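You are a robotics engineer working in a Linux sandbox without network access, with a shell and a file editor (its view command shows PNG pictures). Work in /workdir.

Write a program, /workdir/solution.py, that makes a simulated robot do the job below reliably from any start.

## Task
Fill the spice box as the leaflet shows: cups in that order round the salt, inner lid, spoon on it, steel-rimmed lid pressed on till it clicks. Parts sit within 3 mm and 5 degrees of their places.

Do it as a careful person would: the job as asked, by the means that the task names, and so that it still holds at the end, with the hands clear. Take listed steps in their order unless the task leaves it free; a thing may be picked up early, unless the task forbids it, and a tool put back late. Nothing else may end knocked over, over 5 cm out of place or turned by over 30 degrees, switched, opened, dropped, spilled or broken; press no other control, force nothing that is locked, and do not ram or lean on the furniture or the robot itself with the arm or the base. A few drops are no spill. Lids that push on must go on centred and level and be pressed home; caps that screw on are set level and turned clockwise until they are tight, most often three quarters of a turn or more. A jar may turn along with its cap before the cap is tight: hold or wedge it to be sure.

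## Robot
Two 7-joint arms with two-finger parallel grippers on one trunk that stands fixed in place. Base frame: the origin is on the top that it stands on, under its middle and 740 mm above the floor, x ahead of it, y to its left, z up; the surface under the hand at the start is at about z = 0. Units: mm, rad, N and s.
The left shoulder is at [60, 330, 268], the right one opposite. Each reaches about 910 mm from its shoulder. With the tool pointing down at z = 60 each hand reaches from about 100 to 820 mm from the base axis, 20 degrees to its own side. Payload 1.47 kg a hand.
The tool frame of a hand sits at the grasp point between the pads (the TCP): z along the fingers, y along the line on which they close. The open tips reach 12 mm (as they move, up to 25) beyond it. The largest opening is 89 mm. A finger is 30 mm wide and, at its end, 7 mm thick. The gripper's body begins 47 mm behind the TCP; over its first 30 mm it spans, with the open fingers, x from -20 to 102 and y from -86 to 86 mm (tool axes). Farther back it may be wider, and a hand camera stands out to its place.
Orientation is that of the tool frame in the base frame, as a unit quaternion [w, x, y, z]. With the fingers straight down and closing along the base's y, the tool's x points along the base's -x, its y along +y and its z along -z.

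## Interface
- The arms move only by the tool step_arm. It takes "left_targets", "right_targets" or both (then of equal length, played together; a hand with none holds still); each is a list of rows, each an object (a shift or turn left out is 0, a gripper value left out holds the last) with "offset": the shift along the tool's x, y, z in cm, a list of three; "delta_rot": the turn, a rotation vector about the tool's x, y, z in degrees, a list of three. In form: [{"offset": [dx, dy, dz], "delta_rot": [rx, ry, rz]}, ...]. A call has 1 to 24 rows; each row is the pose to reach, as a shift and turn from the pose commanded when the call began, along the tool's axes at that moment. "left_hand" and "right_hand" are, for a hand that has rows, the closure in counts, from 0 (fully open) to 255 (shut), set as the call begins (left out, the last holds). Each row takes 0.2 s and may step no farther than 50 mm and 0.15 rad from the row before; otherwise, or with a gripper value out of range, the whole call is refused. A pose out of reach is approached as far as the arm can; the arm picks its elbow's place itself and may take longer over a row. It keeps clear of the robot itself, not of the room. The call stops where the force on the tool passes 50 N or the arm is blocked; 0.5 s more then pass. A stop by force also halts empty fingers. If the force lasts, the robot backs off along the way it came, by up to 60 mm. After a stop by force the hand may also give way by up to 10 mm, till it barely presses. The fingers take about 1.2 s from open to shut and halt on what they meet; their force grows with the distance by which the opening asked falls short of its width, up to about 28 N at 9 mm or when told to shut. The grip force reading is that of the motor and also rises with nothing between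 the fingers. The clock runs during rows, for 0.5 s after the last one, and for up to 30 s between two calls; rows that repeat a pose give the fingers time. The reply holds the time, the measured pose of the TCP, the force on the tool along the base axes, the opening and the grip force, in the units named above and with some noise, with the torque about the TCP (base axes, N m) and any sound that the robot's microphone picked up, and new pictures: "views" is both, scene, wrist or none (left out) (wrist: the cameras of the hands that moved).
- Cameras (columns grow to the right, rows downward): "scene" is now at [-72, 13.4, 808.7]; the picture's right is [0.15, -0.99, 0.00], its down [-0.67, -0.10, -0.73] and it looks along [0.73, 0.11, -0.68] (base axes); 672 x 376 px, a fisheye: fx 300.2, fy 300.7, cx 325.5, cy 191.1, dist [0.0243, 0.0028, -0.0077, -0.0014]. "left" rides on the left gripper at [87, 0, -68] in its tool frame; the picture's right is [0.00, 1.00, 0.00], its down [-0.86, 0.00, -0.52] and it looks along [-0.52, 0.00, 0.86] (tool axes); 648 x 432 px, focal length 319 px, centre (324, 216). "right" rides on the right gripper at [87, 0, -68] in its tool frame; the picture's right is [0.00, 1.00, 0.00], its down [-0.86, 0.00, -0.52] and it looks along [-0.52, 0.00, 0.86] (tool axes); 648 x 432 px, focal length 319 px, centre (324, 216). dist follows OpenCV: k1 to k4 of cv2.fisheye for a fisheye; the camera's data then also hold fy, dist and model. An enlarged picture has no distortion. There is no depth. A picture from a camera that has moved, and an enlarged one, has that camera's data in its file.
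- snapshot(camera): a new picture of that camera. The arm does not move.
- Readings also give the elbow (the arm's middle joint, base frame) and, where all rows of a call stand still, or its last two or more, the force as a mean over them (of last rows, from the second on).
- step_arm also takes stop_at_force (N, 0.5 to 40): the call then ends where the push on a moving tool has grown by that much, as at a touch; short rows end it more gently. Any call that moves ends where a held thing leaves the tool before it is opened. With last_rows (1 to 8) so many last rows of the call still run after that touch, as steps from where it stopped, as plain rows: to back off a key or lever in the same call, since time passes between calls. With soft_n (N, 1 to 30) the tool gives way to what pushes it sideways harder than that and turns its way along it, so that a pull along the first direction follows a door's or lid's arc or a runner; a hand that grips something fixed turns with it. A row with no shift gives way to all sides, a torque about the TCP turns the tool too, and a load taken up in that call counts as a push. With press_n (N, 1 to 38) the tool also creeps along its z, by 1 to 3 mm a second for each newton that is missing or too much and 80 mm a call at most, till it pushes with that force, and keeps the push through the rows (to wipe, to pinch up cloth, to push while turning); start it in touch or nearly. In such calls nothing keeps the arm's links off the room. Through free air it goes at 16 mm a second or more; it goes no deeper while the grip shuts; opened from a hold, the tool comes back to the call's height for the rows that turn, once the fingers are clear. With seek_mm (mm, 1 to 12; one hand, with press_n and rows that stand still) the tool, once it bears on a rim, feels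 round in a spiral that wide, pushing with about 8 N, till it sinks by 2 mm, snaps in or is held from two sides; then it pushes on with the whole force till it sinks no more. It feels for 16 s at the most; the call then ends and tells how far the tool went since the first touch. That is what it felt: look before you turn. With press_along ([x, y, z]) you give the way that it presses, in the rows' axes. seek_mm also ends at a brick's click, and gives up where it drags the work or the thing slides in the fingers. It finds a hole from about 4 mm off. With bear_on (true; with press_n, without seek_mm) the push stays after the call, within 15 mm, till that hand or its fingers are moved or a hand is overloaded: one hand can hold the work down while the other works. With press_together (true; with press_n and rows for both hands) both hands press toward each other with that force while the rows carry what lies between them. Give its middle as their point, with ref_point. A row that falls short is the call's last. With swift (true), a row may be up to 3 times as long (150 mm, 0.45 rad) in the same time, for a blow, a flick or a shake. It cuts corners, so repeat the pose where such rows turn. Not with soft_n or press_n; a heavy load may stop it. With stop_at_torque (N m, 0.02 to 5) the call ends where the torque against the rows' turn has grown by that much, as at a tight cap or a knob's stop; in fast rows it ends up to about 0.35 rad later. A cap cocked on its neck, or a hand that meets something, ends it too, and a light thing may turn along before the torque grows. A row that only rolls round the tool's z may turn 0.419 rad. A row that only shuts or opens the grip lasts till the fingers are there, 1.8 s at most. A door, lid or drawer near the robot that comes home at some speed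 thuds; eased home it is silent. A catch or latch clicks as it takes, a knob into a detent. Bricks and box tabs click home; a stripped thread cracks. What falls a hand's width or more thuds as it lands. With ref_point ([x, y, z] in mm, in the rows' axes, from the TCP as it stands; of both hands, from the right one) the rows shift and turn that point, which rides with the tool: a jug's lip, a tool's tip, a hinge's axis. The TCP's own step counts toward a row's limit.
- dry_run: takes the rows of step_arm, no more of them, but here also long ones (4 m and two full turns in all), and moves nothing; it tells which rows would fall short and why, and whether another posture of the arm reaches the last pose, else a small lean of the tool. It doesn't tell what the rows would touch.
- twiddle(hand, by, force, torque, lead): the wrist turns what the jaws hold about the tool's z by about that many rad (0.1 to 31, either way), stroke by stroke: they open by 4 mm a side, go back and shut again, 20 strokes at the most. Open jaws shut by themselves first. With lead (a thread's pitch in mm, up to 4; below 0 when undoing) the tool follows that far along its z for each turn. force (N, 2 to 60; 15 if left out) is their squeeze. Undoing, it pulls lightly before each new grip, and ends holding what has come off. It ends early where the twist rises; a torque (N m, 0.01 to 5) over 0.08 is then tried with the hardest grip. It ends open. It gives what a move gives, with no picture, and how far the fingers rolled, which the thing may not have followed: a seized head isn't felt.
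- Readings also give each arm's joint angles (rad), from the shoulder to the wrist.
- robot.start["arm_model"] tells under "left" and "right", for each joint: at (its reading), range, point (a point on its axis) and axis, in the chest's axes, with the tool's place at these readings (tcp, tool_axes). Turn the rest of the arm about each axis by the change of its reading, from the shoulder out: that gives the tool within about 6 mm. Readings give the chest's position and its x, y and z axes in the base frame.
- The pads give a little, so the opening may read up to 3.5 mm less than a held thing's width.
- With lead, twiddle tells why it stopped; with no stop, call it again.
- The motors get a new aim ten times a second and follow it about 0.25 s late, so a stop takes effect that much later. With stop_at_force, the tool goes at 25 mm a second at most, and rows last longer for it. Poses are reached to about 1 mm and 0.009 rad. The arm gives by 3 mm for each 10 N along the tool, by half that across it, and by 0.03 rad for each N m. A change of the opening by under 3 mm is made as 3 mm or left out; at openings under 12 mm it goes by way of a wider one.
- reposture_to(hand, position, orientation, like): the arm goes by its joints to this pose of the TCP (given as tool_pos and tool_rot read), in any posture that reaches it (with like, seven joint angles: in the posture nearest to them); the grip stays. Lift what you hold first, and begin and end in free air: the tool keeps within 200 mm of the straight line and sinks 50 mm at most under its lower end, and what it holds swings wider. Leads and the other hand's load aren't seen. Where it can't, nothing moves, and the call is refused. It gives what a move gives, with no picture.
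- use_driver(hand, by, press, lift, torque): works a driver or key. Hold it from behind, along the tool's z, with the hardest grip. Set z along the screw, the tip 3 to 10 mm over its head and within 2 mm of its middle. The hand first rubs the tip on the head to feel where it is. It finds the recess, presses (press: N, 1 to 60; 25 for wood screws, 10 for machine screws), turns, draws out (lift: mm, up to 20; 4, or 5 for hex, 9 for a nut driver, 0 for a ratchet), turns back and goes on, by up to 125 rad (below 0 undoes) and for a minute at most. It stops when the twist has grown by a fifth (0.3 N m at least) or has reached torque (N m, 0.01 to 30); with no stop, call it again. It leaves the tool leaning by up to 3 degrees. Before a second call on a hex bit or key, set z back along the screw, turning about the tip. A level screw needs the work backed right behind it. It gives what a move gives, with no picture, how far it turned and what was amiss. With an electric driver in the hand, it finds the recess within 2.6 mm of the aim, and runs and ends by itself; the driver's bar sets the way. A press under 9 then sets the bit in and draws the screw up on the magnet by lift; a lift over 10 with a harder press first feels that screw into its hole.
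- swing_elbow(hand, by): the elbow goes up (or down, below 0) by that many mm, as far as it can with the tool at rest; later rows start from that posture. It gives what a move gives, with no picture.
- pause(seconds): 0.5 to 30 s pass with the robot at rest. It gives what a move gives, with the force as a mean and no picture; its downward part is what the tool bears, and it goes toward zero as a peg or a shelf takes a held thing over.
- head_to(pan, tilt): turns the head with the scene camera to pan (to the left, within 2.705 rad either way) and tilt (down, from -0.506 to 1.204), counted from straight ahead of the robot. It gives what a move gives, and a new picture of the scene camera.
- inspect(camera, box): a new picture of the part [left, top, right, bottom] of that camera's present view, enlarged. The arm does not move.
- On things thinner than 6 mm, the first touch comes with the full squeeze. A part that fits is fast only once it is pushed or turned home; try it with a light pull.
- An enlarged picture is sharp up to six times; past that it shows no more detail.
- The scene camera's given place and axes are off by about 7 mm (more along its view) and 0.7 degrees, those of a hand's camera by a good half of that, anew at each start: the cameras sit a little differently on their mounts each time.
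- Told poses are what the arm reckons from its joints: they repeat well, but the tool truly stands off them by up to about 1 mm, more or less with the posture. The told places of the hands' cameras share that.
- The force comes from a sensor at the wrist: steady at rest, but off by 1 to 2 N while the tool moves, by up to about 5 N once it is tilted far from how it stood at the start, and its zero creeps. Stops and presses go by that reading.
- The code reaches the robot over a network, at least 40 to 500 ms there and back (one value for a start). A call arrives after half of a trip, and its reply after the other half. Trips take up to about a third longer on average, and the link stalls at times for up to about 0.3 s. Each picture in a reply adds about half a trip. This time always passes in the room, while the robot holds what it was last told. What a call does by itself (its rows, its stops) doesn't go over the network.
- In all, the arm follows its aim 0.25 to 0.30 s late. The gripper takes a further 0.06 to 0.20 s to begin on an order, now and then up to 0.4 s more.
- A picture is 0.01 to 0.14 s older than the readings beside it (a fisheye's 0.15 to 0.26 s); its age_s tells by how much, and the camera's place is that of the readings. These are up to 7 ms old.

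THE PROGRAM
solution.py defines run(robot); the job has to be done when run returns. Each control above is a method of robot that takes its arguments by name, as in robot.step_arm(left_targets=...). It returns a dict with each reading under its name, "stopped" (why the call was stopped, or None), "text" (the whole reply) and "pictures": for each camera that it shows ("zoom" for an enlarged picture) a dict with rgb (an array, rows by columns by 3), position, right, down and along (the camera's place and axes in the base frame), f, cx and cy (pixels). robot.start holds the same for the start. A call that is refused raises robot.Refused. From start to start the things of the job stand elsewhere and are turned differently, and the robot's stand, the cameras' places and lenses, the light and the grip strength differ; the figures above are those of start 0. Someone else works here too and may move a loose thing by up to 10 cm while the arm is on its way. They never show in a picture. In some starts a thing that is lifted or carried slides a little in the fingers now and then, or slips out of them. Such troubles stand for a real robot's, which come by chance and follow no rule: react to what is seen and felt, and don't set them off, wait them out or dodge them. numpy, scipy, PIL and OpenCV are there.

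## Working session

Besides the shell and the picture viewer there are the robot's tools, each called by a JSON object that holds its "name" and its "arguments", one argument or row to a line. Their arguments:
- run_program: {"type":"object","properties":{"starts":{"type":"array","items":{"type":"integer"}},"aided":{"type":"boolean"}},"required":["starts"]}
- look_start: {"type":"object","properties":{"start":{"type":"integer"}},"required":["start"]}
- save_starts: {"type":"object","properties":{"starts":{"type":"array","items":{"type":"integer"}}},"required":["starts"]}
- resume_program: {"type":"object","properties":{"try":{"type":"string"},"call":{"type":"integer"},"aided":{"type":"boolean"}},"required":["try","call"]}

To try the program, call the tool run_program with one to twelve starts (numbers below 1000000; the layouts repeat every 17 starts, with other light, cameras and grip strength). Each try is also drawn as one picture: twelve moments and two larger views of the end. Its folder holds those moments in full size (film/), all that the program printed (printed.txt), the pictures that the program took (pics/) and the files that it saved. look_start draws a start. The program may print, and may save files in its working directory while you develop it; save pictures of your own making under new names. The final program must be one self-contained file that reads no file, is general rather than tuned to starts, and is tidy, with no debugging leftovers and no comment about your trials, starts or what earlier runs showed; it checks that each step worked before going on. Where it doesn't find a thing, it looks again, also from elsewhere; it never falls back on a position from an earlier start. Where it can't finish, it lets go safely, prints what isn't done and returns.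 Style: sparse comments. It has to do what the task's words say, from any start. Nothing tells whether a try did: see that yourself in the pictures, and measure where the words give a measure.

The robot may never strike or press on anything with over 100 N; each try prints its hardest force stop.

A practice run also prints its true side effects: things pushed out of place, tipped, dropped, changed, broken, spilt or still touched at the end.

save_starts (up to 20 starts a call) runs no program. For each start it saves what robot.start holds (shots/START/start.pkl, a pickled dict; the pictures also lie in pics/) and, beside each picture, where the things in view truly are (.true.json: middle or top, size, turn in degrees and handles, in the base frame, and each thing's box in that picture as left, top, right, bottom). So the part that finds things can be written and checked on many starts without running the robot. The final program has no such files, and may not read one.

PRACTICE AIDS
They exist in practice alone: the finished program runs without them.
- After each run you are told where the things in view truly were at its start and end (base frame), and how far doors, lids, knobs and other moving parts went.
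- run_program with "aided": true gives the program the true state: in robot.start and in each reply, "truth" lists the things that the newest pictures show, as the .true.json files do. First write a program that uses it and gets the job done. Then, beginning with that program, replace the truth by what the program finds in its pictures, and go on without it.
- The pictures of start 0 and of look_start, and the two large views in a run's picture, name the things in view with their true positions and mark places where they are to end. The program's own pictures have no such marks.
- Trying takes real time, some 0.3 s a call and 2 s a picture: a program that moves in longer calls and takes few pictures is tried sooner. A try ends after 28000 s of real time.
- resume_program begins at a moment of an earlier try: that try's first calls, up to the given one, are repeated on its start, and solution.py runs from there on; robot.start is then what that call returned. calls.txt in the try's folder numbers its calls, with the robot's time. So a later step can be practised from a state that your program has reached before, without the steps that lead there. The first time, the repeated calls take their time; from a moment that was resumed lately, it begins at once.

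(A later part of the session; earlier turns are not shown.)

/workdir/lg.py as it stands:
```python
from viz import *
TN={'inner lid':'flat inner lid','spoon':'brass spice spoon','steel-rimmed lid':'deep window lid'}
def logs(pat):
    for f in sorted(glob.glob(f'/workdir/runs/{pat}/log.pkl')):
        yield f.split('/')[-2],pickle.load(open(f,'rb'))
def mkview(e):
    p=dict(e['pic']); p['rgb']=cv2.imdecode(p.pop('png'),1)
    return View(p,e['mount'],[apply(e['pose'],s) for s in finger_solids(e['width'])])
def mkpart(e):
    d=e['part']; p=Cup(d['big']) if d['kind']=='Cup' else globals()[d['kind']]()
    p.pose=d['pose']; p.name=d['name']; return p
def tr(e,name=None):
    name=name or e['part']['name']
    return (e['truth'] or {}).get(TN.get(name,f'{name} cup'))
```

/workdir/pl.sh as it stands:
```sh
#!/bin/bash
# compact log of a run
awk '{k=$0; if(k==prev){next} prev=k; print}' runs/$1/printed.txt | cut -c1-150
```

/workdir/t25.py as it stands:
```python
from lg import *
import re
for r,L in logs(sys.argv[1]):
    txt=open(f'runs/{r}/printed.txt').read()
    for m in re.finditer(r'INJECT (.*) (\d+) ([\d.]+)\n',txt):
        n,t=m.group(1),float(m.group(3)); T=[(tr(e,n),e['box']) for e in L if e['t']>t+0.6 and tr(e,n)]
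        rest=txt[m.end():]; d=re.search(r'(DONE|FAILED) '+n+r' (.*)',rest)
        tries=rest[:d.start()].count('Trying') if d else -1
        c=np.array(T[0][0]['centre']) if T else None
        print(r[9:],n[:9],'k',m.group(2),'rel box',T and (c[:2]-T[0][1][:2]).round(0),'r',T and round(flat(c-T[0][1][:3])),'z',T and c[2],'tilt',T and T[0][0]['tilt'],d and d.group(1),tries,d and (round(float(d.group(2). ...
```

{"name": "run_program", "arguments": {
  "starts": [140,141,142,143,144,145,146,147,148,149,152,155],
  "aided": true
}}

```text
start 140: the program ran to its end; ended at 552 s after 375 calls; force stops 0; side effects: none; picture: runs/021_start140/film.png
truly, at the start (base frame, mm): round spice box middle [340.0, -150.0, 37.0], turned -90.0 degrees; turmeric cup middle [176.0, -184.0, 17.0], turned 45.0 degrees; mustard seed cup middle [146.0, -32.0, 17.0], turned -105.0 degrees; chilli powder cup middle [150.0, 70.0, 17.0], turned 136.0 degrees; urad dal cup middle [205.0, -569.0, 29.0], turned -128.0 degrees; cumin seed cup middle [486.0, -63.0, 29.0], turned -108.0 degrees; red lentil cup middle [244.0, 152.0, 29.0], turned -172.0 degrees; cardamom cup middle [520.0, -244.0, 29.0], turned 52.0 degrees; salt cup middle [294.0, 294.0, 24.0], turned -134.0 degrees; flat inner lid middle [420.0, 95.0, 22.0], turned -90.0 degrees; brass spice spoon middle [308.0, -528.0, 26.0], turned -90.0 degrees; deep window lid middle [468.0, -434.0, 36.0], turned 102.0 degrees; blue work board middle [370.0, -150.0, 10.0], turned -90.0 degrees; spice box leaflet middle [645.0, 50.0, 133.0], turned -90.0 degrees
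truly, at the end (base frame, mm): round spice box middle [340.0, -150.0, 37.0], turned -90.0 degrees; turmeric cup middle [406.0, -150.0, 33.0], turned 34.0 degrees; mustard seed cup middle [388.0, -102.0, 33.0], turned -149.0 degrees; chilli powder cup middle [340.0, -82.0, 33.0], turned 105.0 degrees; urad dal cup middle [293.0, -102.0, 33.0], turned 99.0 degrees; cumin seed cup middle [273.0, -150.0, 33.0], turned -144.0 degrees; red lentil cup middle [293.0, -197.0, 33.0], turned 152.0 degrees; cardamom cup middle [340.0, -217.0, 33.0], turned 67.0 degrees; coriander seed cup middle [387.0, -198.0, 33.0], turned -8.0 degrees; salt cup middle [340.0, -149.0, 33.0], turned 137.0 degrees; flat inner lid middle [342.0, -150.0, 60.0], turned -120.0 degrees; brass spice spoon middle [290.0, -149.0, 59.0], turned -90.0 degrees; deep window lid middle [340.0, -150.0, 76.0], turned 142.0 degrees

start 141: the program ran to its end; ended at 567 s after 420 calls; force stops 0; side effects: none; picture: runs/021_start141/film.png
truly, at the start (base frame, mm): round spice box middle [340.0, -150.0, 37.0], turned -90.0 degrees; mustard seed cup middle [234.0, 64.0, 29.0], turned 79.0 degrees; chilli powder cup middle [172.0, 228.0, 17.0], turned 131.0 degrees; urad dal cup middle [181.0, -549.0, 17.0], turned -73.0 degrees; cumin seed cup middle [498.0, -85.0, 29.0], turned 84.0 degrees; red lentil cup middle [160.0, 6.0, 17.0], turned 73.0 degrees; cardamom cup middle [500.0, -200.0, 29.0], turned -90.0 degrees; coriander seed cup middle [207.0, -337.0, 29.0], turned -170.0 degrees; salt cup middle [154.0, 115.0, 17.0], turned -14.0 degrees; flat inner lid middle [420.0, 95.0, 22.0], turned -90.0 degrees; brass spice spoon middle [308.0, -528.0, 26.0], turned -90.0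 degrees; deep window lid middle [495.0, -399.0, 36.0], turned -15.0 degrees; spice box leaflet middle [645.0, 50.0, 133.0], turned -90.0 degrees; blue work board middle [370.0, -150.0, 10.0], turned -90.0 degrees
truly, at the end (base frame, mm): round spice box middle [340.0, -150.0, 37.0], turned -90.0 degrees; turmeric cup middle [408.0, -149.0, 33.0], turned 116.0 degrees; mustard seed cup middle [388.0, -102.0, 33.0], turned 83.0 degrees; chilli powder cup middle [341.0, -82.0, 33.0], turned -138.0 degrees; urad dal cup middle [292.0, -102.0, 33.0], turned 19.0 degrees; cumin seed cup middle [273.0, -150.0, 33.0], turned 53.0 degrees; red lentil cup middle [293.0, -198.0, 33.0], turned 77.0 degrees; cardamom cup middle [341.0, -217.0, 33.0], turned -152.0 degrees; coriander seed cup middle [387.0, -198.0, 33.0], turned -122.0 degrees; salt cup middle [341.0, -150.0, 33.0], turned -13.0 degrees; flat inner lid middle [341.0, -149.0, 60.0], turned -120.0 degrees; brass spice spoon middle [291.0, -150.0, 59.0], turned -90.0 degrees; deep window lid middle [340.0, -150.0, 76.0], turned 24.0 degrees

start 142: the program ran to its end; ended at 1112 s after 630 calls; force stops 0; side effects: none; picture: runs/021_start142/film.png
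truly, at the start (base frame, mm): round spice box middle [352.0, -67.0, 37.0], turned 178.0 degrees; turmeric cup middle [170.0, -33.0, 17.0], turned -96.0 degrees; mustard seed cup middle [176.0, 137.0, 17.0], turned 31.0 degrees; chilli powder cup middle [147.0, 260.0, 17.0], turned -15.0 degrees; urad dal cup middle [153.0, -204.0, 17.0], turned -93.0 degrees; cumin seed cup middle [500.0, 0.0, 29.0], turned -90.0 degrees; red lentil cup middle [242.0, 78.0, 29.0], turned -3.0 degrees; cardamom cup middle [503.0, -175.0, 29.0], turned -174.0 degrees; coriander seed cup middle [212.0, -304.0, 29.0], turned -173.0 degrees; salt cup middle [318.0, 368.0, 29.0], turned 34.0 degrees; flat inner lid middle [420.0, 195.0, 22.0], turned -90.0 degrees; brass spice spoon middle [308.0, -428.0, 26.0], turned -90.0 degrees; deep window lid middle [486.0, -364.0, 36.0], turned 28.0 degrees; spice box leaflet middle [645.0, 150.0, 133.0], turned -90.0 degrees; blue work board middle [370.0, -50.0, 10.0], turned -90.0 degrees
truly, at the end (base frame, mm): round spice box middle [352.0, -67.0, 37.0], turned 178.0 degrees; turmeric cup middle [420.0, -69.0, 33.0], turned -129.0 degrees; mustard seed cup middle [400.0, -21.0, 33.0], turned 113.0 degrees; chilli powder cup middle [354.0, 1.0, 33.0], turned 1.0 degrees; urad dal cup middle [306.0, -17.0, 33.0], turned -19.0 degrees; cumin seed cup middle [285.0, -66.0, 33.0], turned -120.0 degrees; red lentil cup middle [304.0, -114.0, 33.0], turned -23.0 degrees; cardamom cup middle [350.0, -135.0, 33.0], turned -162.0 degrees; coriander seed cup middle [399.0, -116.0, 33.0], turned 168.0 degrees; salt cup middle [353.0, -66.0, 33.0], turned -38.0 degrees; flat inner lid middle [354.0, -67.0, 60.0], turned -130.0 degrees; brass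 spice spoon middle [303.0, -66.0, 59.0], turned -92.0 degrees; deep window lid middle [352.0, -67.0, 76.0], turned 68.0 degrees

start 143: the program ran to its end; ended at 586 s after 391 calls; force stops 0; side effects: none; picture: runs/021_start143/film.png
truly, at the start (base frame, mm): round spice box middle [340.0, -150.0, 37.0], turned -90.0 degrees; turmeric cup middle [148.0, -433.0, 17.0], turned 106.0 degrees; mustard seed cup middle [151.0, 74.0, 17.0], turned -5.0 degrees; chilli powder cup middle [204.0, 167.0, 29.0], turned -158.0 degrees; urad dal cup middle [250.0, -420.0, 29.0], turned 67.0 degrees; cumin seed cup middle [500.0, -100.0, 29.0], turned -90.0 degrees; red lentil cup middle [180.0, -71.0, 22.0], turned 100.0 degrees; cardamom cup middle [461.0, -313.0, 29.0], turned 102.0 degrees; coriander seed cup middle [245.0, -343.0, 29.0], turned 170.0 degrees; salt cup middle [259.0, 266.0, 29.0], turned 145.0 degrees; flat inner lid middle [420.0, 95.0, 22.0], turned -90.0 degrees; brass spice spoon middle [308.0, -528.0, 26.0], turned -90.0 degrees; deep window lid middle [446.0, -494.0, 36.0], turned -1.0 degrees; spice box leaflet middle [645.0, 50.0, 133.0], turned -90.0 degrees; blue work board middle [370.0, -150.0, 10.0], turned -90.0 degrees
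truly, at the end (base frame, mm): round spice box middle [340.0, -150.0, 37.0], turned -90.0 degrees; turmeric cup middle [408.0, -149.0, 33.0], turned -180.0 degrees; mustard seed cup middle [388.0, -102.0, 33.0], turned -57.0 degrees; chilli powder cup middle [340.0, -82.0, 33.0], turned -175.0 degrees; urad dal cup middle [294.0, -102.0, 33.0], turned -113.0 degrees; cumin seed cup middle [273.0, -150.0, 33.0], turned -11.0 degrees; red lentil cup middle [294.0, -197.0, 33.0], turned -22.0 degrees; cardamom cup middle [340.0, -216.0, 33.0], turned 131.0 degrees; coriander seed cup middle [388.0, -197.0, 33.0], turned 134.0 degrees; salt cup middle [340.0, -151.0, 33.0], turned 97.0 degrees; flat inner lid middle [341.0, -148.0, 60.0], turned -120.0 degrees; brass spice spoon middle [289.0, -150.0, 59.0], turned -90.0 degrees; deep window lid middle [340.0, -150.0, 76.0], turned 49.0 degrees

start 144: the program ran to its end; ended at 585 s after 435 calls; force stops 0; side effects: none; picture: runs/021_start144/film.png
truly, at the start (base frame, mm): round spice box middle [340.0, -50.0, 37.0], turned -90.0 degrees; turmeric cup middle [152.0, -248.0, 17.0], turned -143.0 degrees; mustard seed cup middle [235.0, 114.0, 29.0], turned -135.0 degrees; chilli powder cup middle [175.0, 288.0, 17.0], turned 102.0 degrees; urad dal cup middle [222.0, -402.0, 29.0], turned 87.0 degrees; cumin seed cup middle [510.0, 29.0, 29.0], turned -91.0 degrees; red lentil cup middle [179.0, 24.0, 17.0], turned 46.0 degrees; cardamom cup middle [488.0, -67.0, 29.0], turned -9.0 degrees; coriander seed cup middle [235.0, -469.0, 29.0], turned -153.0 degrees; salt cup middle [205.0, 207.0, 29.0], turned -2.0 degrees; flat inner lid middle [420.0, 195.0, 22.0], turned -90.0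 degrees; brass spice spoon middle [308.0, -428.0, 26.0], turned -90.0 degrees; deep window lid middle [458.0, -345.0, 36.0], turned -93.0 degrees; spice box leaflet middle [645.0, 150.0, 133.0], turned -90.0 degrees; blue work board middle [370.0, -50.0, 10.0], turned -90.0 degrees
truly, at the end (base frame, mm): round spice box middle [340.0, -50.0, 37.0], turned -90.0 degrees; turmeric cup middle [407.0, -50.0, 33.0], turned -177.0 degrees; mustard seed cup middle [388.0, -2.0, 33.0], turned -169.0 degrees; chilli powder cup middle [340.0, 18.0, 33.0], turned -162.0 degrees; urad dal cup middle [293.0, -1.0, 33.0], turned -93.0 degrees; cumin seed cup middle [272.0, -50.0, 33.0], turned -91.0 degrees; red lentil cup middle [293.0, -98.0, 33.0], turned 60.0 degrees; cardamom cup middle [340.0, -116.0, 33.0], turned -89.0 degrees; coriander seed cup middle [388.0, -96.0, 33.0], turned -153.0 degrees; salt cup middle [340.0, -49.0, 33.0], turned -18.0 degrees; flat inner lid middle [340.0, -49.0, 60.0], turned -130.0 degrees; brass spice spoon middle [290.0, -49.0, 59.0], turned -91.0 degrees; deep window lid middle [340.0, -50.0, 76.0], turned -42.0 degrees

start 145: the program ran to its end; ended at 995 s after 633 calls; force stops 0; side effects: none; picture: runs/021_start145/film.png
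truly, at the start (base frame, mm): round spice box middle [340.0, 150.0, 37.0], turned -90.0 degrees; turmeric cup middle [175.0, 195.0, 17.0], turned 102.0 degrees; chilli powder cup middle [258.0, 318.0, 29.0], turned 115.0 degrees; urad dal cup middle [210.0, -206.0, 29.0], turned -68.0 degrees; cumin seed cup middle [494.0, 218.0, 29.0], turned -54.0 degrees; red lentil cup middle [169.0, 67.0, 17.0], turned 21.0 degrees; cardamom cup middle [505.0, 47.0, 29.0], turned -106.0 degrees; coriander seed cup middle [148.0, -86.0, 17.0], turned -130.0 degrees; salt cup middle [242.0, 546.0, 29.0], turned 140.0 degrees; flat inner lid middle [417.0, 426.0, 22.0], turned -2.0 degrees; brass spice spoon middle [308.0, -228.0, 26.0], turned -90.0 degrees; deep window lid middle [500.0, -152.0, 36.0], turned 86.0 degrees; blue work board middle [370.0, 150.0, 10.0], turned -90.0 degrees; spice box leaflet middle [648.0, 354.0, 133.0], turned -90.0 degrees
truly, at the end (base frame, mm): round spice box middle [340.0, 150.0, 37.0], turned -90.0 degrees; turmeric cup middle [407.0, 151.0, 33.0], turned 140.0 degrees; mustard seed cup middle [388.0, 198.0, 33.0], turned -31.0 degrees; chilli powder cup middle [340.0, 217.0, 33.0], turned 68.0 degrees; urad dal cup middle [292.0, 198.0, 33.0], turned 22.0 degrees; cumin seed cup middle [273.0, 149.0, 33.0], turned -89.0 degrees; red lentil cup middle [292.0, 102.0, 33.0], turned 17.0 degrees; cardamom cup middle [339.0, 83.0, 33.0], turned 120.0 degrees; coriander seed cup middle [388.0, 103.0, 33.0], turned -82.0 degrees; salt cup middle [340.0, 150.0, 33.0], turned 65.0 degrees; flat inner lid middle [340.0, 149.0, 60.0], turned -41.0 degrees; brass spice spoon middle [289.0, 150.0, 59.0], turned -90.0 degrees; deep window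 lid middle [340.0, 150.0, 76.0], turned 131.0 degrees

start 146: the program ran to its end; ended at 817 s after 500 calls; force stops 0; side effects: none; picture: runs/021_start146/film.png
truly, at the start (base frame, mm): round spice box middle [340.0, -50.0, 37.0], turned -90.0 degrees; turmeric cup middle [179.0, -39.0, 17.0], turned -10.0 degrees; mustard seed cup middle [283.0, 211.0, 29.0], turned 2.0 degrees; chilli powder cup middle [173.0, 21.0, 17.0], turned -179.0 degrees; urad dal cup middle [180.0, -231.0, 17.0], turned 70.0 degrees; cumin seed cup middle [497.0, 34.0, 29.0], turned -27.0 degrees; red lentil cup middle [154.0, 183.0, 17.0], turned 159.0 degrees; cardamom cup middle [505.0, -64.0, 29.0], turned -16.0 degrees; coriander seed cup middle [249.0, -432.0, 29.0], turned 109.0 degrees; salt cup middle [215.0, 356.0, 29.0], turned 118.0 degrees; flat inner lid middle [420.0, 195.0, 22.0], turned -90.0 degrees; brass spice spoon middle [308.0, -428.0, 26.0], turned -90.0 degrees; deep window lid middle [478.0, -328.0, 36.0], turned 76.0 degrees; spice box leaflet middle [645.0, 150.0, 133.0], turned -90.0 degrees; blue work board middle [370.0, -50.0, 10.0], turned -90.0 degrees
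truly, at the end (base frame, mm): round spice box middle [340.0, -50.0, 37.0], turned -90.0 degrees; turmeric cup middle [407.0, -50.0, 33.0], turned -34.0 degrees; mustard seed cup middle [387.0, -2.0, 33.0], turned 35.0 degrees; chilli powder cup middle [339.0, 18.0, 33.0], turned -163.0 degrees; urad dal cup middle [294.0, -3.0, 33.0], turned -101.0 degrees; cumin seed cup middle [497.0, 34.0, 29.0], turned -27.0 degrees; red lentil cup middle [25.0, 251.0, 20.0], turned 122.0 degrees; cardamom cup middle [341.0, -117.0, 33.0], turned -79.0 degrees; coriander seed cup middle [387.0, -97.0, 33.0], turned 78.0 degrees; salt cup middle [341.0, -49.0, 33.0], turned 44.0 degrees; flat inner lid middle [420.0, 195.0, 22.0], turned -90.0 degrees; brass spice spoon middle [308.0, -428.0, 26.0], turned -90.0 degrees; deep window lid middle [478.0, -328.0, 36.0], turned 76.0 degrees

start 147: the program ran to its end; ended at 558 s after 355 calls; force stops 0; side effects: none; picture: runs/021_start147/film.png
truly, at the start (base frame, mm): round spice box middle [340.0, -150.0, 37.0], turned -90.0 degrees; turmeric cup middle [180.0, -154.0, 22.0], turned -58.0 degrees; mustard seed cup middle [149.0, 122.0, 17.0], turned -26.0 degrees; chilli powder cup middle [164.0, 213.0, 17.0], turned -29.0 degrees; urad dal cup middle [213.0, -565.0, 29.0], turned 141.0 degrees; cumin seed cup middle [506.0, -60.0, 29.0], turned -95.0 degrees; red lentil cup middle [170.0, -32.0, 17.0], turned 57.0 degrees; cardamom cup middle [490.0, -168.0, 29.0], turned 85.0 degrees; coriander seed cup middle [218.0, -455.0, 29.0], turned -180.0 degrees; salt cup middle [246.0, 254.0, 29.0], turned 12.0 degrees; flat inner lid middle [420.0, 95.0, 22.0], turned -90.0 degrees; brass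 spice spoon middle [308.0, -528.0, 26.0], turned -90.0 degrees; deep window lid middle [489.0, -469.0, 36.0], turned -63.0 degrees; spice box leaflet middle [645.0, 50.0, 133.0], turned -90.0 degrees; blue work board middle [370.0, -150.0, 10.0], turned -90.0 degrees
truly, at the end (base frame, mm): round spice box middle [340.0, -150.0, 37.0], turned -90.0 degrees; turmeric cup middle [407.0, -149.0, 33.0], turned -110.0 degrees; mustard seed cup middle [387.0, -102.0, 33.0], turned 80.0 degrees; chilli powder cup middle [340.0, -83.0, 33.0], turned 78.0 degrees; urad dal cup middle [292.0, -103.0, 33.0], turned -94.0 degrees; cumin seed cup middle [273.0, -151.0, 33.0], turned -125.0 degrees; red lentil cup middle [293.0, -198.0, 33.0], turned 77.0 degrees; cardamom cup middle [340.0, -218.0, 33.0], turned 20.0 degrees; coriander seed cup middle [387.0, -197.0, 33.0], turned 176.0 degrees; salt cup middle [341.0, -150.0, 33.0], turned -32.0 degrees; flat inner lid middle [339.0, -150.0, 60.0], turned -120.0 degrees; brass spice spoon middle [290.0, -151.0, 59.0], turned -90.0 degrees; deep window lid middle [340.0, -150.0, 76.0], turned -24.0 degrees

start 148: the program ran to its end; ended at 791 s after 447 calls; force stops 0; side effects: none; picture: runs/021_start148/film.png
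truly, at the start (base frame, mm): round spice box middle [340.0, -50.0, 37.0], turned -90.0 degrees; turmeric cup middle [246.0, -307.0, 29.0], turned 113.0 degrees; mustard seed cup middle [246.0, 325.0, 29.0], turned 68.0 degrees; chilli powder cup middle [179.0, 15.0, 22.0], turned 180.0 degrees; urad dal cup middle [173.0, -278.0, 17.0], turned 63.0 degrees; cumin seed cup middle [487.0, 42.0, 29.0], turned 6.0 degrees; red lentil cup middle [160.0, 74.0, 17.0], turned -81.0 degrees; cardamom cup middle [492.0, -59.0, 29.0], turned 84.0 degrees; salt cup middle [153.0, 193.0, 17.0], turned 88.0 degrees; flat inner lid middle [420.0, 195.0, 22.0], turned -90.0 degrees; brass spice spoon middle [308.0, -428.0, 26.0], turned -90.0 degrees; deep window lid middle [462.0, -393.0, 36.0], turned 11.0 degrees; blue work board middle [370.0, -50.0, 10.0], turned -90.0 degrees; spice box leaflet middle [645.0, 150.0, 133.0], turned -90.0 degrees
truly, at the end (base frame, mm): round spice box middle [340.0, -50.0, 37.0], turned -90.0 degrees; turmeric cup middle [407.0, -49.0, 33.0], turned 114.0 degrees; mustard seed cup middle [388.0, -3.0, 33.0], turned 47.0 degrees; chilli powder cup middle [341.0, 17.0, 33.0], turned -163.0 degrees; urad dal cup middle [293.0, -1.0, 33.0], turned -159.0 degrees; cumin seed cup middle [273.0, -51.0, 33.0], turned -33.0 degrees; red lentil cup middle [292.0, -97.0, 33.0], turned -103.0 degrees; cardamom cup middle [340.0, -116.0, 33.0], turned 10.0 degrees; coriander seed cup middle [387.0, -97.0, 33.0], turned -119.0 degrees; salt cup middle [339.0, -50.0, 33.0], turned 73.0 degrees; flat inner lid middle [340.0, -51.0, 60.0], turned -132.0 degrees; brass spice spoon middle [290.0, -49.0, 59.0], turned -90.0 degrees; deep window lid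 middle [340.0, -50.0, 76.0], turned 60.0 degrees

start 149: the program ran to its end; ended at 786 s after 498 calls; force stops 0; side effects: none; picture: runs/021_start149/film.png
truly, at the start (base frame, mm): round spice box middle [340.0, -50.0, 37.0], turned -90.0 degrees; turmeric cup middle [207.0, -241.0, 29.0], turned -62.0 degrees; mustard seed cup middle [180.0, 20.0, 22.0], turned 163.0 degrees; chilli powder cup middle [171.0, 179.0, 17.0], turned -46.0 degrees; urad dal cup middle [170.0, -329.0, 17.0], turned 114.0 degrees; cumin seed cup middle [500.0, 0.0, 29.0], turned -90.0 degrees; red lentil cup middle [277.0, 181.0, 29.0], turned 145.0 degrees; cardamom cup middle [532.0, -157.0, 29.0], turned 159.0 degrees; coriander seed cup middle [168.0, -118.0, 17.0], turned -171.0 degrees; salt cup middle [221.0, 372.0, 29.0], turned 87.0 degrees; flat inner lid middle [420.0, 195.0, 22.0], turned -90.0 degrees; brass spice spoon middle [308.0, -428.0, 26.0], turned -90.0 degrees; deep window lid middle [495.0, -348.0, 36.0], turned 174.0 degrees; blue work board middle [370.0, -50.0, 10.0], turned -90.0 degrees; spice box leaflet middle [645.0, 150.0, 133.0], turned -90.0 degrees
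truly, at the end (base frame, mm): round spice box middle [340.0, -50.0, 37.0], turned -90.0 degrees; turmeric cup middle [407.0, -51.0, 33.0], turned -93.0 degrees; mustard seed cup middle [387.0, -3.0, 33.0], turned 160.0 degrees; chilli powder cup middle [341.0, 17.0, 33.0], turned -91.0 degrees; urad dal cup middle [293.0, -2.0, 33.0], turned -125.0 degrees; cumin seed cup middle [273.0, -50.0, 33.0], turned -71.0 degrees; red lentil cup middle [293.0, -98.0, 33.0], turned 154.0 degrees; cardamom cup middle [340.0, -117.0, 33.0], turned 140.0 degrees; coriander seed cup middle [387.0, -98.0, 33.0], turned 133.0 degrees; salt cup middle [341.0, -50.0, 33.0], turned 12.0 degrees; flat inner lid middle [340.0, -49.0, 60.0], turned -130.0 degrees; brass spice spoon middle [290.0, -50.0, 59.0], turned -90.0 degrees; deep window lid middle [340.0, -50.0, 76.0], turned -136.0 degrees

start 152: the program ran to its end; ended at 693 s after 390 calls; force stops 0; side effects: none; picture: runs/021_start152/film.png
truly, at the start (base frame, mm): round spice box middle [340.0, -50.0, 37.0], turned -90.0 degrees; turmeric cup middle [247.0, -411.0, 29.0], turned -100.0 degrees; mustard seed cup middle [162.0, 376.0, 20.0], turned 80.0 degrees; chilli powder cup middle [166.0, -205.0, 17.0], turned 21.0 degrees; urad dal cup middle [223.0, -518.0, 20.0], turned 174.0 degrees; cumin seed cup middle [500.0, 0.0, 29.0], turned -90.0 degrees; red lentil cup middle [299.0, 398.0, 22.0], turned -15.0 degrees; cardamom cup middle [509.0, -134.0, 29.0], turned 93.0 degrees; coriander seed cup middle [213.0, -301.0, 29.0], turned 64.0 degrees; salt cup middle [165.0, 207.0, 17.0], turned -169.0 degrees; flat inner lid middle [420.0, 195.0, 22.0], turned -90.0 degrees;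 brass spice spoon middle [308.0, -428.0, 26.0], turned -90.0 degrees; deep window lid middle [482.0, -354.0, 36.0], turned 127.0 degrees; blue work board middle [370.0, -50.0, 10.0], turned -90.0 degrees; spice box leaflet middle [645.0, 150.0, 133.0], turned -90.0 degrees
truly, at the end (base frame, mm): round spice box middle [340.0, -50.0, 37.0], turned -90.0 degrees; turmeric cup middle [408.0, -50.0, 33.0], turned -83.0 degrees; mustard seed cup middle [389.0, -2.0, 33.0], turned 5.0 degrees; chilli powder cup middle [341.0, 16.0, 33.0], turned 18.0 degrees; urad dal cup middle [293.0, -2.0, 33.0], turned 126.0 degrees; cumin seed cup middle [274.0, -50.0, 33.0], turned -72.0 degrees; red lentil cup middle [292.0, -97.0, 33.0], turned -152.0 degrees; cardamom cup middle [341.0, -118.0, 33.0], turned 106.0 degrees; coriander seed cup middle [387.0, -97.0, 33.0], turned 51.0 degrees; salt cup middle [340.0, -50.0, 33.0], turned 176.0 degrees; flat inner lid middle [342.0, -50.0, 60.0], turned -130.0 degrees; brass spice spoon middle [289.0, -49.0, 59.0], turned -90.0 degrees; deep window lid middle [340.0, -50.0, 76.0], turned 177.0 degrees

start 155: the program ran to its end; ended at 730 s after 408 calls; force stops 0; side effects: none; picture: runs/021_start155/film.png
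truly, at the start (base frame, mm): round spice box middle [340.0, -50.0, 37.0], turned -90.0 degrees; turmeric cup middle [174.0, -294.0, 17.0], turned 2.0 degrees; mustard seed cup middle [174.0, 172.0, 17.0], turned 60.0 degrees; chilli powder cup middle [181.0, 40.0, 22.0], turned 101.0 degrees; urad dal cup middle [166.0, -415.0, 17.0], turned 98.0 degrees; cumin seed cup middle [489.0, 14.0, 29.0], turned 14.0 degrees; red lentil cup middle [272.0, 277.0, 29.0], turned 138.0 degrees; cardamom cup middle [559.0, -146.0, 22.0], turned -172.0 degrees; coriander seed cup middle [185.0, -102.0, 23.0], turned 37.0 degrees; salt cup middle [217.0, 378.0, 29.0], turned -173.0 degrees; flat inner lid middle [420.0, 195.0, 22.0], turned -90.0 degrees; brass spice spoon middle [308.0, -428.0, 26.0], turned -90.0 degrees; deep window lid middle [425.0, -295.0, 36.0], turned -90.0 degrees; spice box leaflet middle [645.0, 150.0, 133.0], turned -90.0 degrees; blue work board middle [370.0, -50.0, 10.0], turned -90.0 degrees
truly, at the end (base frame, mm): round spice box middle [340.0, -50.0, 37.0], turned -90.0 degrees; turmeric cup middle [407.0, -50.0, 33.0], turned 17.0 degrees; mustard seed cup middle [387.0, -3.0, 33.0], turned 154.0 degrees; chilli powder cup middle [340.0, 17.0, 33.0], turned 150.0 degrees; urad dal cup middle [293.0, -1.0, 33.0], turned -96.0 degrees; cumin seed cup middle [273.0, -50.0, 33.0], turned -14.0 degrees; red lentil cup middle [292.0, -98.0, 33.0], turned 13.0 degrees; cardamom cup middle [339.0, -116.0, 33.0], turned 87.0 degrees; coriander seed cup middle [387.0, -97.0, 33.0], turned 26.0 degrees; salt cup middle [340.0, -50.0, 33.0], turned 97.0 degrees; flat inner lid middle [340.0, -50.0, 60.0], turned -130.0 degrees; brass spice spoon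 middle [289.0, -49.0, 59.0], turned -90.0 degrees; deep window lid middle [340.0, -50.0, 76.0], turned -50.0 degrees
```

```bash
cd /workdir && OMP_NUM_THREADS=1 python3 t25.py '021_*'; grep -H "STOP" runs/021*/printed.txt | grep -v "held thing" | cut -c1-170; grep -H "Trying\|Stopped\|Traceback" runs/021*/printed.txt | grep -v injected | sed 's/runs.021_start//; s/.printed.txt//' | sort | uniq -c
```

```text
140 urad dal k 2 rel box [-198. -334.] r 388 z 17.0 tilt 180 DONE 1 100
140 spoon k 5 rel box [ -38. -208.] r 211 z 18.0 tilt 0 DONE 1 32
141 coriander k 5 rel box [ -52. -123.] r 133 z 29.0 tilt 0 DONE 1 31
141 spoon k 2 rel box [ -33. -332.] r 334 z 23.0 tilt 8 DONE 1 34
141 steel-rim k 3 rel box [ 118. -189.] r 223 z 36.0 tilt 0 DONE 1 28
142 turmeric k 1 rel box [-222.   59.] r 230 z 17.0 tilt 180 DONE 5 413
142 spoon k 5 rel box [ -46. -196.] r 201 z 18.0 tilt 0 DONE 1 47
143 cumin see k 1 rel box [157.  72.] r 173 z 32.0 tilt 84 DONE 1 66
143 spoon k 2 rel box [ -34. -319.] r 321 z 22.0 tilt 7 DONE 1 36
144 cumin see k 4 rel box [56. 38.] r 68 z 67.0 tilt 0 DONE 1 30
144 spoon k 5 rel box [ -40. -210.] r 214 z 18.0 tilt 0 DONE 1 36
145 salt k 6 rel box [-52. 190.] r 197 z 29.0 tilt 0 DONE 5 367
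145 mustard s k 3 rel box [-107.  215.] r 240 z 32.0 tilt 84 DONE 1 62
145 cardamom k 1 rel box [ 168. -128.] r 211 z 32.0 tilt 84 DONE 1 72
145 spoon k 4 rel box [ -39. -254.] r 257 z 18.0 tilt 0 DONE 1 52
145 steel-rim k 2 rel box [ 142. -261.] r 297 z 36.0 tilt 0 DONE 1 31
146 urad dal k 3 rel box [-78. -99.] r 126 z 32.0 tilt 84 DONE 2 123
146 red lenti k 1 rel box [-316.  301.] r 437 z 20.0 tilt 84 FAILED 10 
147 spoon k 3 rel box [ -34. -299.] r 301 z 18.0 tilt 0 DONE 1 42
148 mustard s k 1 rel box [-85. 394.] r 403 z 32.0 tilt 84 DONE 1 81
148 inner lid k 3 rel box [ 79. 245.] r 257 z 22.0 tilt 0 DONE 1 50
148 spoon k 1 rel box [ -32. -358.] r 359 z 25.0 tilt 11 DONE 5 165
149 chilli po k 4 rel box [-103.  160.] r 190 z 29.0 tilt 0 DONE 1 31
149 coriander k 4 rel box [-94. -77.] r 121 z 33.0 tilt 89 DONE 1 79
149 cardamom k 1 rel box [ 250. -140.] r 287 z 17.0 tilt 180 DONE 1 120
149 spoon k 4 rel box [ -38. -254.] r 257 z 18.0 tilt 0 DONE 1 39
152 spoon k 2 rel box [ -35. -327.] r 328 z 23.0 tilt 7 DONE 1 36
155 spoon k 4 rel box [ -38. -247.] r 250 z 18.0 tilt 0 DONE 2 79
      1 141:Trying again: the fingers met something
      1 142:Trying again: the turmeric is not where it was
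      1 142:Trying again: the turmeric slipped out of the fingers
      2 142:Trying again: there was no way to take the turmeric
      1 143:Trying again: the cardamom slipped out of the fingers
      1 143:Trying again: the chilli powder is not where it was
      1 145:Trying again: the fingers missed the salt
      3 145:Trying again: the salt was not found again
      1 146:Stopped, because the red lentil could not be placed. Not done: red lentil, cumin seed, inner lid, spoon, steel-rimmed lid
      1 146:Trying again: the urad dal could not be lined up
      9 146:Trying again: there was no way to take the red lentil
      1 147:Trying again: the urad dal slipped out of the fingers
      3 148:Trying again: the fingers missed the spoon
      1 148:Trying again: there was no way to take the spoon
      1 155:Trying again: there was no way to take the spoon
```

```bash
cd /workdir && ./pl.sh 021_start145 | sed -n '/INJECT salt/,/DONE salt/p' | grep -v "colour\|0\.[0-6][0-9]*$" | cut -c1-110 | head -50; echo; ./pl.sh 021_start148 | sed -n '/INJECT spoon/,/DONE spoon/p' | cut -c1-110; echo;  ./pl.sh 021_start141 | grep -B8 -A6 "met something" | cut -c1-110
```

```text
INJECT salt 6 143.2
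Trying again: injected slip
 plan salt True left 3.1 side 181 lean 11 [ 0.2  0.  -0.   2.2 -0.1  0.7 -2.9]
   see salt [567.  251.8  50.8] 13.5 0.78
   grip 0.0 [0.2 0.6 0.3]
Trying again: the fingers missed the salt
   see salt [564.3 253.8  50. ] 16.2 0.75
 plan salt True left 4.8 side -25 lean 16 [ 0.2 -0.   0.   2.3 -0.3  0.6 -0. ]
   see salt [500.9 216.7   8.6] 175.9 0.72
Trying again: the salt was not found again
   see salt [499.7 216.2  11.4] 174.2 0.74
Trying again: the salt was not found again
Trying again: the salt was not found again
   see salt [292.5 339.8  32.7] 0.2 0.9
 plan salt True left 1.7 side 30 lean 0 [-0.  -0.8  0.   2.9 -0.   1.1  0.5]
   see salt [288.9 338.6  29.6] 0.1 0.86
   near [288.7 338.7  29.7] 0.2 0.82
   grip 54.8 [-0.1  0.7 -0.3]
   in hand [-0.9  0.8  0.6] 0.7 0.77
   box 0.87 [340.09 149.31  11.97  -0.43]
   down 0.3 0.0 True [ 0.4 -0.3] [0.2, 0.6, -0.3]
   confirm [-0.1 -0.8  1.2] 1.5 0.71
DONE salt 510.6 [0. 0. 0.]

INJECT spoon 1 589.1
Trying again: injected slip
   see spoon [ 309.4 -379.3   22.5] 158.8 0.34
   see spoon [ 310.3 -408.    31.8] 174.0 0.79
 plan spoon False right 5.9 side -90 lean 45 [-0.8  0.  -0.2  2.3  0.4  1.5  0.3]
   see spoon [ 310.4 -402.4   28.5] 171.1 0.83
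   near [ 310.2 -398.2   25.7] 166.0 0.53
   grip 0.0 [-0.2  0.  -6.2]
Trying again: the fingers missed the spoon
   see spoon [ 315.8 -395.5   22.7] 176.2 0.5
 plan spoon False right 6.8 side 265 lean 46 [-0.8  0.  -0.3  2.3  0.5  1.5  0.4]
   see spoon [ 316.4 -391.9   22.3] 174.1 0.8
   near [ 314.4 -403.2   27.9] 171.4 0.64
   grip 0.0 [ 0.1 -0.2 -1.6]
Trying again: the fingers missed the spoon
   see spoon [ 322.2 -397.9   22.8] 174.6 0.5
 plan spoon False right 6.6 side 259 lean 46 [-0.8 -0.  -0.3  2.4  0.5  1.5  0.4]
   see spoon [ 323.3 -393.    21.6] 172.1 0.81
   near [ 319.9 -405.3   27.9] 169.4 0.63
   grip 0.0 [ 0.2 -0.1 -2.1]
Trying again: the fingers missed the spoon
   see spoon [ 328.5 -396.7   22.3] 165.4 0.5
   see spoon [ 327.3 -397.6   26. ] 168.7 0.48
 plan steel-rimmed lid False right 0.8 side 40 lean 0 [-0.2 -0.1  0.   2.4 -0.   0.9 -0.9]
   see steel-rimmed lid [ 462.8 -393.4   10.7] 0.4 0.94
   near [ 462.9 -393.5   10.8] 0.5 0.52
   grip 27.5 [-0.2 -0.4  0.2]
   aside [-0.3 -0.6 -1.3]
   see steel-rimmed lid [ 511.2 -395.4    8.7] 5.2 0.91
Trying again: there was no way to take the spoon
   see spoon [ 319.1 -410.1   15.3] 7.1 0.89
 plan spoon True right 3.6 side 258 lean 7 [-0.3 -0.6 -0.1  2.7  0.1  1.   1.4]
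   see spoon [ 323.4 -412.1   21.3] 9.9 1.0
   near [ 323.4 -411.2   19.3] 11.3 0.97
   grip 9.2 [ 0.3  0.5 -2.4]
   in hand [0. 0. 0.] 0.0 1.0
   box 0.56 [340.65 -50.33  11.74  -0.41]
   down -0.3 1.7 False [0.1 0.5] [-0.1, -0.3, 0.0]
   box 0.48 [341.04 -50.47  11.88  -0.45]
   confirm [ 0.7  0.2 -0.5] 0.1 0.99
DONE spoon 753.8 [0. 0. 0.]

   refused right [ 164. -444.  330.] [-3.   0.6  2.5  2.2  3.  -1.6 -2.2] it found no way there; nothing moved
   refused right [ 164. -444.  160.] [-3.   0.5  2.3  2.6  2.9 -1.  -2.3] it found no way there; nothing moved
 plan turmeric True right 7.3 side -60 lean 12 [-3.   0.4  2.3  2.6  2.9 -1.  -2.6]
   refused right [ 170. -441.  160.] [-3.   0.4  2.3  2.6  2.9 -1.  -2.6] it found no way there; nothing moved
   see turmeric [ 152.7 -416.9   18.6] 0.1 0.9
      colour [ 0.3   1.09  4.67 -4.07] 2 [  2. 190.]
   near [ 152.3 -416.4   17.8] 0.3 0.91
   grip 64.7 [  0.1  -0.3 -13.4]
Trying again: the fingers met something
   see turmeric [ 152.  -415.5   17.1] 1.2 0.96
      colour [ 0.3   1.09  4.69 -4.1 ] 1 [  1. 192.]
 plan turmeric True right 7.5 side -30 lean 13 [ 1.7  0.3 -2.5  2.6 -3.  -1.   2.7]
   refused right [ 175. -432.  160.] [ 1.7  0.3 -2.5  2.6 -3.  -1.   2.7] it found no way there; nothing moved
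   refused right [ 175. -432.  330.] [ 1.6  0.5 -2.6  2.2 -3.  -1.6  2.5] it found no way there; nothing moved
   refused right [ 272. -542.  330.] [-0.8 -0.6  0.   2.3  0.   1.5  0. ] it found no way there; nothing moved
```

```bash
cd /workdir && ./pl.sh 021_start141 | sed -n '/DONE mustard/,/DONE turmeric/p' | cut -c1-120; grep -h refused runs/021*/printed.txt | wc -l; grep -c refused runs/021*/printed.txt | tr '\n' ' '; echo; ./pl.sh 021_start142 | sed -n '/INJECT turmeric/,/DONE turmeric/p' | grep -v colour | cut -c1-120 | head -70
```

```text
DONE mustard seed 246.4 [0. 0. 0.]
 plan turmeric True right 7.2 side -75 lean 12 [-3.   0.5  2.3  2.6  2.9 -1.  -2.3]
   refused right [ 164. -444.  160.] [-3.   0.5  2.3  2.6  2.9 -1.  -2.3] it found no way there; nothing moved
   refused right [ 164. -444.  330.] [-3.   0.6  2.5  2.2  3.  -1.6 -2.2] it found no way there; nothing moved
   refused right [ 164. -444.  160.] [-3.   0.5  2.3  2.6  2.9 -1.  -2.3] it found no way there; nothing moved
 plan turmeric True right 7.3 side -60 lean 12 [-3.   0.4  2.3  2.6  2.9 -1.  -2.6]
   refused right [ 170. -441.  160.] [-3.   0.4  2.3  2.6  2.9 -1.  -2.6] it found no way there; nothing moved
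   see turmeric [ 152.7 -416.9   18.6] 0.1 0.9
      colour [ 0.3   1.09  4.67 -4.07] 2 [  2. 190.]
   near [ 152.3 -416.4   17.8] 0.3 0.91
   grip 64.7 [  0.1  -0.3 -13.4]
Trying again: the fingers met something
   see turmeric [ 152.  -415.5   17.1] 1.2 0.96
      colour [ 0.3   1.09  4.69 -4.1 ] 1 [  1. 192.]
 plan turmeric True right 7.5 side -30 lean 13 [ 1.7  0.3 -2.5  2.6 -3.  -1.   2.7]
   refused right [ 175. -432.  160.] [ 1.7  0.3 -2.5  2.6 -3.  -1.   2.7] it found no way there; nothing moved
   refused right [ 175. -432.  330.] [ 1.6  0.5 -2.6  2.2 -3.  -1.6  2.5] it found no way there; nothing moved
   refused right [ 272. -542.  330.] [-0.8 -0.6  0.   2.3  0.   1.5  0. ] it found no way there; nothing moved
   refused right [ 285. -529.  330.] [-0.7 -0.6  0.   2.3  0.   1.5  0. ] it found no way there; nothing moved
 plan turmeric True right 7.6 side -15 lean 12 [-1.4 -0.4  0.7  2.6 -3.  -1.   2.5]
   refused right [ 178. -426.  160.] [-1.4 -0.4  0.7  2.6 -3.  -1.   2.5] it found no way there; nothing moved
   refused right [ 178. -426.  330.] [-1.5 -0.6  0.6  2.2 -3.  -1.6  2.3] it found no way there; nothing moved
   refused right [ 272. -542.  330.] [-0.8 -0.6  0.   2.3  0.   1.5  0. ] it found no way there; nothing moved
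   refused right [ 293. -519.  330.] [-0.7 -0.6  0.   2.3  0.   1.5  0. ] it found no way there; nothing moved
 plan turmeric False right 3.5 side -30 lean 25 [-0.7 -0.6  0.   2.7 -0.   1.4 -0.1]
   refused right [ 201. -447.  160.] [-0.7 -0.6  0.   2.7 -0.   1.4 -0.1] it found no way there; nothing moved
   see turmeric [ 152.5 -415.3   16.9] 1.3 0.96
      colour [ 0.29  1.11  4.83 -4.18] 0 [  0. 203.]
   near [ 152.6 -415.6   17.1] 1.1 0.86
   grip 43.6 [ 0.1  0.6 -0. ]
   aside [ 0.3 -0.1  0.3]
   see turmeric [ 289.  -401.2   28.2] 1.2 0.94
      colour [ 0.3   1.1   4.99 -4.38] 1 [  1. 207.]
 plan turmeric True right 2.0 side -45 lean 1 [-0.3 -0.8  0.   2.9 -0.   1.   0.5]
   see turmeric [ 289.8 -401.7   29.5] 0.1 0.91
      colour [ 0.31  1.14  4.79 -4.26] 0 [  0. 221.]
   near [ 289.7 -401.9   29.6] 0.2 0.89
   grip 43.2 [ 0.4 -0.  -0.2]
   in hand [-1.   0.1  0.9] 0.6 0.92
   box 0.79 [ 340.62 -150.34   12.16    0.08]
   down 0.2 12.6 False [0.2 0. ] [0.0, -0.3, -0.6]
   confirm [ 0.5  0.2 -1. ] 0.4 0.89
DONE turmeric 327.9 [0. 0. 0.]
138
runs/021_start140/printed.txt:0 runs/021_start141/printed.txt:19 runs/021_start142/printed.txt:57 runs/021_start143/printed.txt:0 runs/021_start144/printed.txt:3 runs/021_start145/printed.txt:0 runs/021_start146/printed.txt:47 runs/021_start147/printed.txt:0 runs/021_start148/printed.txt:0 runs/021_start149/printed.txt:11 runs/021_start152/printed.txt:0 runs/021_start155/printed.txt:1 
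INJECT turmeric 1 414.9
Trying again: injected slip
   see turmeric [229.3 -53.6  22.3] 88.9 0.44
   see turmeric [129.1  -9.3  16.1] 179.1 0.92
 plan turmeric False left 8.9 side -75 lean 34 [ 1.3  0.5 -0.   1.6  0.   1.7  0. ]
   refused left [ 155. -100.  160.] [ 1.3  0.5 -0.   1.6  0.   1.7  0. ] it found no way there; nothing moved
 plan turmeric False left 9.9 side 195 lean 35 [ 1.1 -0.1 -0.3  2.4  0.5  1.2 -2.4]
   out of reach left hand would fall short: row 12, 13, 14 (row 12: the arm would meet the other arm; short by 8.0 mm an
 plan turmeric False left 9.9 side -60 lean 24 [ 1.3  0.2 -0.   2.   0.1  1.4  0.2]
   see turmeric [129.9  -8.1  16.4] 178.9 0.86
   near [129.9  -8.1  16.3] 178.9 0.0
Trying again: the turmeric is not where it was
   see turmeric [136.7 -30.9  28.7] 0.0 0.02
   see turmeric [107.6   0.4  20.1] 82.9 0.12
   see turmeric [135.4  90.7  17.7] 179.1 0.95
 plan turmeric False right 8.8 side -60 lean 24 [ 1.5 -0.4 -0.3  2.7  0.4  0.6  1.9]
   out of reach right hand would fall short: row 8, 9, 10, 11, 12, 13, 14 (row 8: the arm would meet the other arm; shor
 plan turmeric False right 8.9 side 75 lean 25 [ 1.4  0.5 -0.   1.5  0.   1.6  0.1]
   refused right [150. 154. 160.] [ 1.4  0.5 -0.   1.5  0.   1.6  0.1] it found no way there; nothing moved
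   refused right [150. 154. 330.] [ 1.4  0.5 -0.   1.   0.   2.   0.1] it found no way there; nothing moved
   refused right [150. 154. 160.] [ 1.4  0.5 -0.   1.5  0.   1.6  0.1] it found no way there; nothing moved
   refused right [150. 154. 330.] [ 1.4  0.5 -0.   1.   0.   2.   0.1] it found no way there; nothing moved
   refused right [150. 154. 160.] [ 1.4  0.5 -0.   1.5  0.   1.6  0.1] it found no way there; nothing moved
   refused right [150. 154. 330.] [ 1.4  0.5 -0.   1.   0.   2.   0.1] it found no way there; nothing moved
 plan turmeric False right 9.2 side 75 lean 35 [ 1.4  0.9 -0.   1.   0.   1.9  0.1]
   refused right [159. 185. 160.] [ 1.4  0.9 -0.   1.   0.   1.9  0.1] it found no way there; nothing moved
 plan turmeric False right 9.2 side -45 lean 24 [ 1.4 -0.2 -0.3  2.6  0.5  0.7  1.5]
   out of reach right hand would fall short: row 9, 10, 11, 12, 13, 14 (row 9: the arm would meet the other arm; short b
 plan turmeric False right 9.3 side 45 lean 25 [ 1.3  0.4 -0.   1.7  0.2  1.5  0.4]
   out of reach right hand would fall short: row 11, 12, 13, 14 (row 11: the arm would meet the other arm; short by 7.0 
 plan turmeric False left 9.4 side -75 lean 34 [ 1.3  0.2  0.   2.  -0.   1.5 -0. ]
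   out of reach left hand would fall short: row 12, 13, 14 (row 12: the arm would meet the other arm; short by 10.0 mm a
 plan turmeric False right 9.5 side 60 lean 35 [ 1.3  0.8 -0.   1.1  0.1  1.9  0.2]
   refused right [182. 176. 160.] [ 1.3  0.8 -0.   1.1  0.1  1.9  0.2] it found no way there; nothing moved
 plan turmeric False left 10.1 side 195 lean 44 [ 0.7 -0.  -0.3  2.4  0.4  1.5 -2.7]
   out of reach left hand would fall short: row 13, 14 (row 13: the arm would meet the other arm; short by 38.0 mm and 0
 plan turmeric False left 10.1 side -75 lean 24 [ 1.3 -0.1  0.   2.3 -0.   1.3 -0. ]
   out of reach left hand would fall short: row 12, 13, 14 (row 12: the arm would meet the other arm; short by 8.0 mm an
 plan turmeric False right 10.2 side -75 lean 24 [ 0.7 -0.5  0.6  2.8  0.9  0.7  1.9]
   out of reach right hand would fall short: row 9, 10, 11, 12, 13, 14 (row 9: the arm would meet the other arm; short b
 plan turmeric False right 10.5 side 135 lean 26 [ 1.6  0.3  0.1  1.8 -0.3  1.4 -0.6]
   swing not clear [  6.  -4. -10. -12. -12. -11. -11. -10.  -7.  -3.   2.   9.  16.  22.  30.  30.  31.  32.  29.  26. 
   refused right [ 88. 138. 160.] [ 1.6  0.3  0.1  1.8 -0.3  1.4 -0.6] it found no way there; nothing moved
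   swing not clear [ 5.  1.  1.  5. 10. 13. 17. 21. 26. 28. 32. 33. 34. 34. 33. 34. 36. 34. 32. 31. 27. 24. 22. 22. 23.]
   refused right [ 88. 138. 160.] [ 1.6  0.3  0.1  1.8 -0.3  1.4 -0.6] it found no way there; nothing moved
   refused right [ 88. 138. 330.] [ 1.6  0.3  0.1  1.4 -0.3  1.8 -0.7] it found no way there; nothing moved
   refused right [ 88. 138. 160.] [ 1.6  0.3  0.1  1.8 -0.3  1.4 -0.6] it found no way there; nothing moved
   refused right [ 88. 138. 330.] [ 1.6  0.3  0.1  1.4 -0.3  1.8 -0.7] it found no way there; nothing moved
 plan turmeric False right 10.5 side 180 lean 34 [ 1.1  0.3 -0.1  1.9  0.5  1.4 -2.4]
   out of reach right hand would fall short: row 12, 13, 14 (row 12: the arm would meet the other arm; short by 8.0 mm a
Trying again: there was no way to take the turmeric
   see turmeric [135.2  90.1  15.9] 179.3 0.92
 plan turmeric False right 8.8 side -60 lean 24 [ 1.5 -0.4 -0.3  2.7  0.4  0.6  1.9]
   out of reach right hand would fall short: row 8, 9, 10, 11, 12, 13, 14 (row 8: the arm would meet the other arm; shor
 plan turmeric False right 8.9 side 75 lean 26 [ 1.4  0.5 -0.   1.5  0.   1.6  0.1]
   refused right [151. 155. 160.] [ 1.4  0.5 -0.   1.5  0.   1.6  0.1] it found no way there; nothing moved
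   refused right [151. 155. 330.] [ 1.4  0.5 -0.   1.   0.   2.   0.1] it found no way there; nothing moved
   refused right [151. 155. 160.] [ 1.4  0.5 -0.   1.5  0.   1.6  0.1] it found no way there; nothing moved
   refused right [151. 155. 330.] [ 1.4  0.5 -0.   1.   0.   2.   0.1] it found no way there; nothing moved
   refused right [151. 155. 160.] [ 1.4  0.5 -0.   1.5  0.   1.6  0.1] it found no way there; nothing moved
   refused right [151. 155. 330.] [ 1.4  0.5 -0.   1.   0.   2.   0.1] it found no way there; nothing moved
 plan turmeric False right 9.2 side 75 lean 36 [ 1.4  0.9 -0.   1.   0.   1.9  0.1]
   refused right [160. 186. 160.] [ 1.4  0.9 -0.   1.   0.   1.9  0.1] it found no way there; nothing moved
 plan turmeric False right 9.2 side -45 lean 24 [ 1.4 -0.2 -0.3  2.6  0.5  0.7  1.5]
   out of reach right hand would fall short: row 9, 10, 11, 12, 13, 14 (row 9: the arm would meet the other arm; short b
 plan turmeric False right 9.3 side 45 lean 25 [ 1.3  0.4 -0.   1.6  0.2  1.5  0.4]
   out of reach right hand would fall short: row 11, 12, 13, 14 (row 11: the arm would meet the other arm; short by 6.0 
 plan turmeric False left 9.4 side -75 lean 34 [ 1.3  0.2  0.   2.  -0.   1.5 -0. ]
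   out of reach left hand would fall short: row 12, 13, 14 (row 12: the arm would meet the other arm; short by 10.0 mm a
 plan turmeric False right 9.5 side 60 lean 35 [ 1.3  0.8 -0.   1.1  0.1  1.9  0.2]
```

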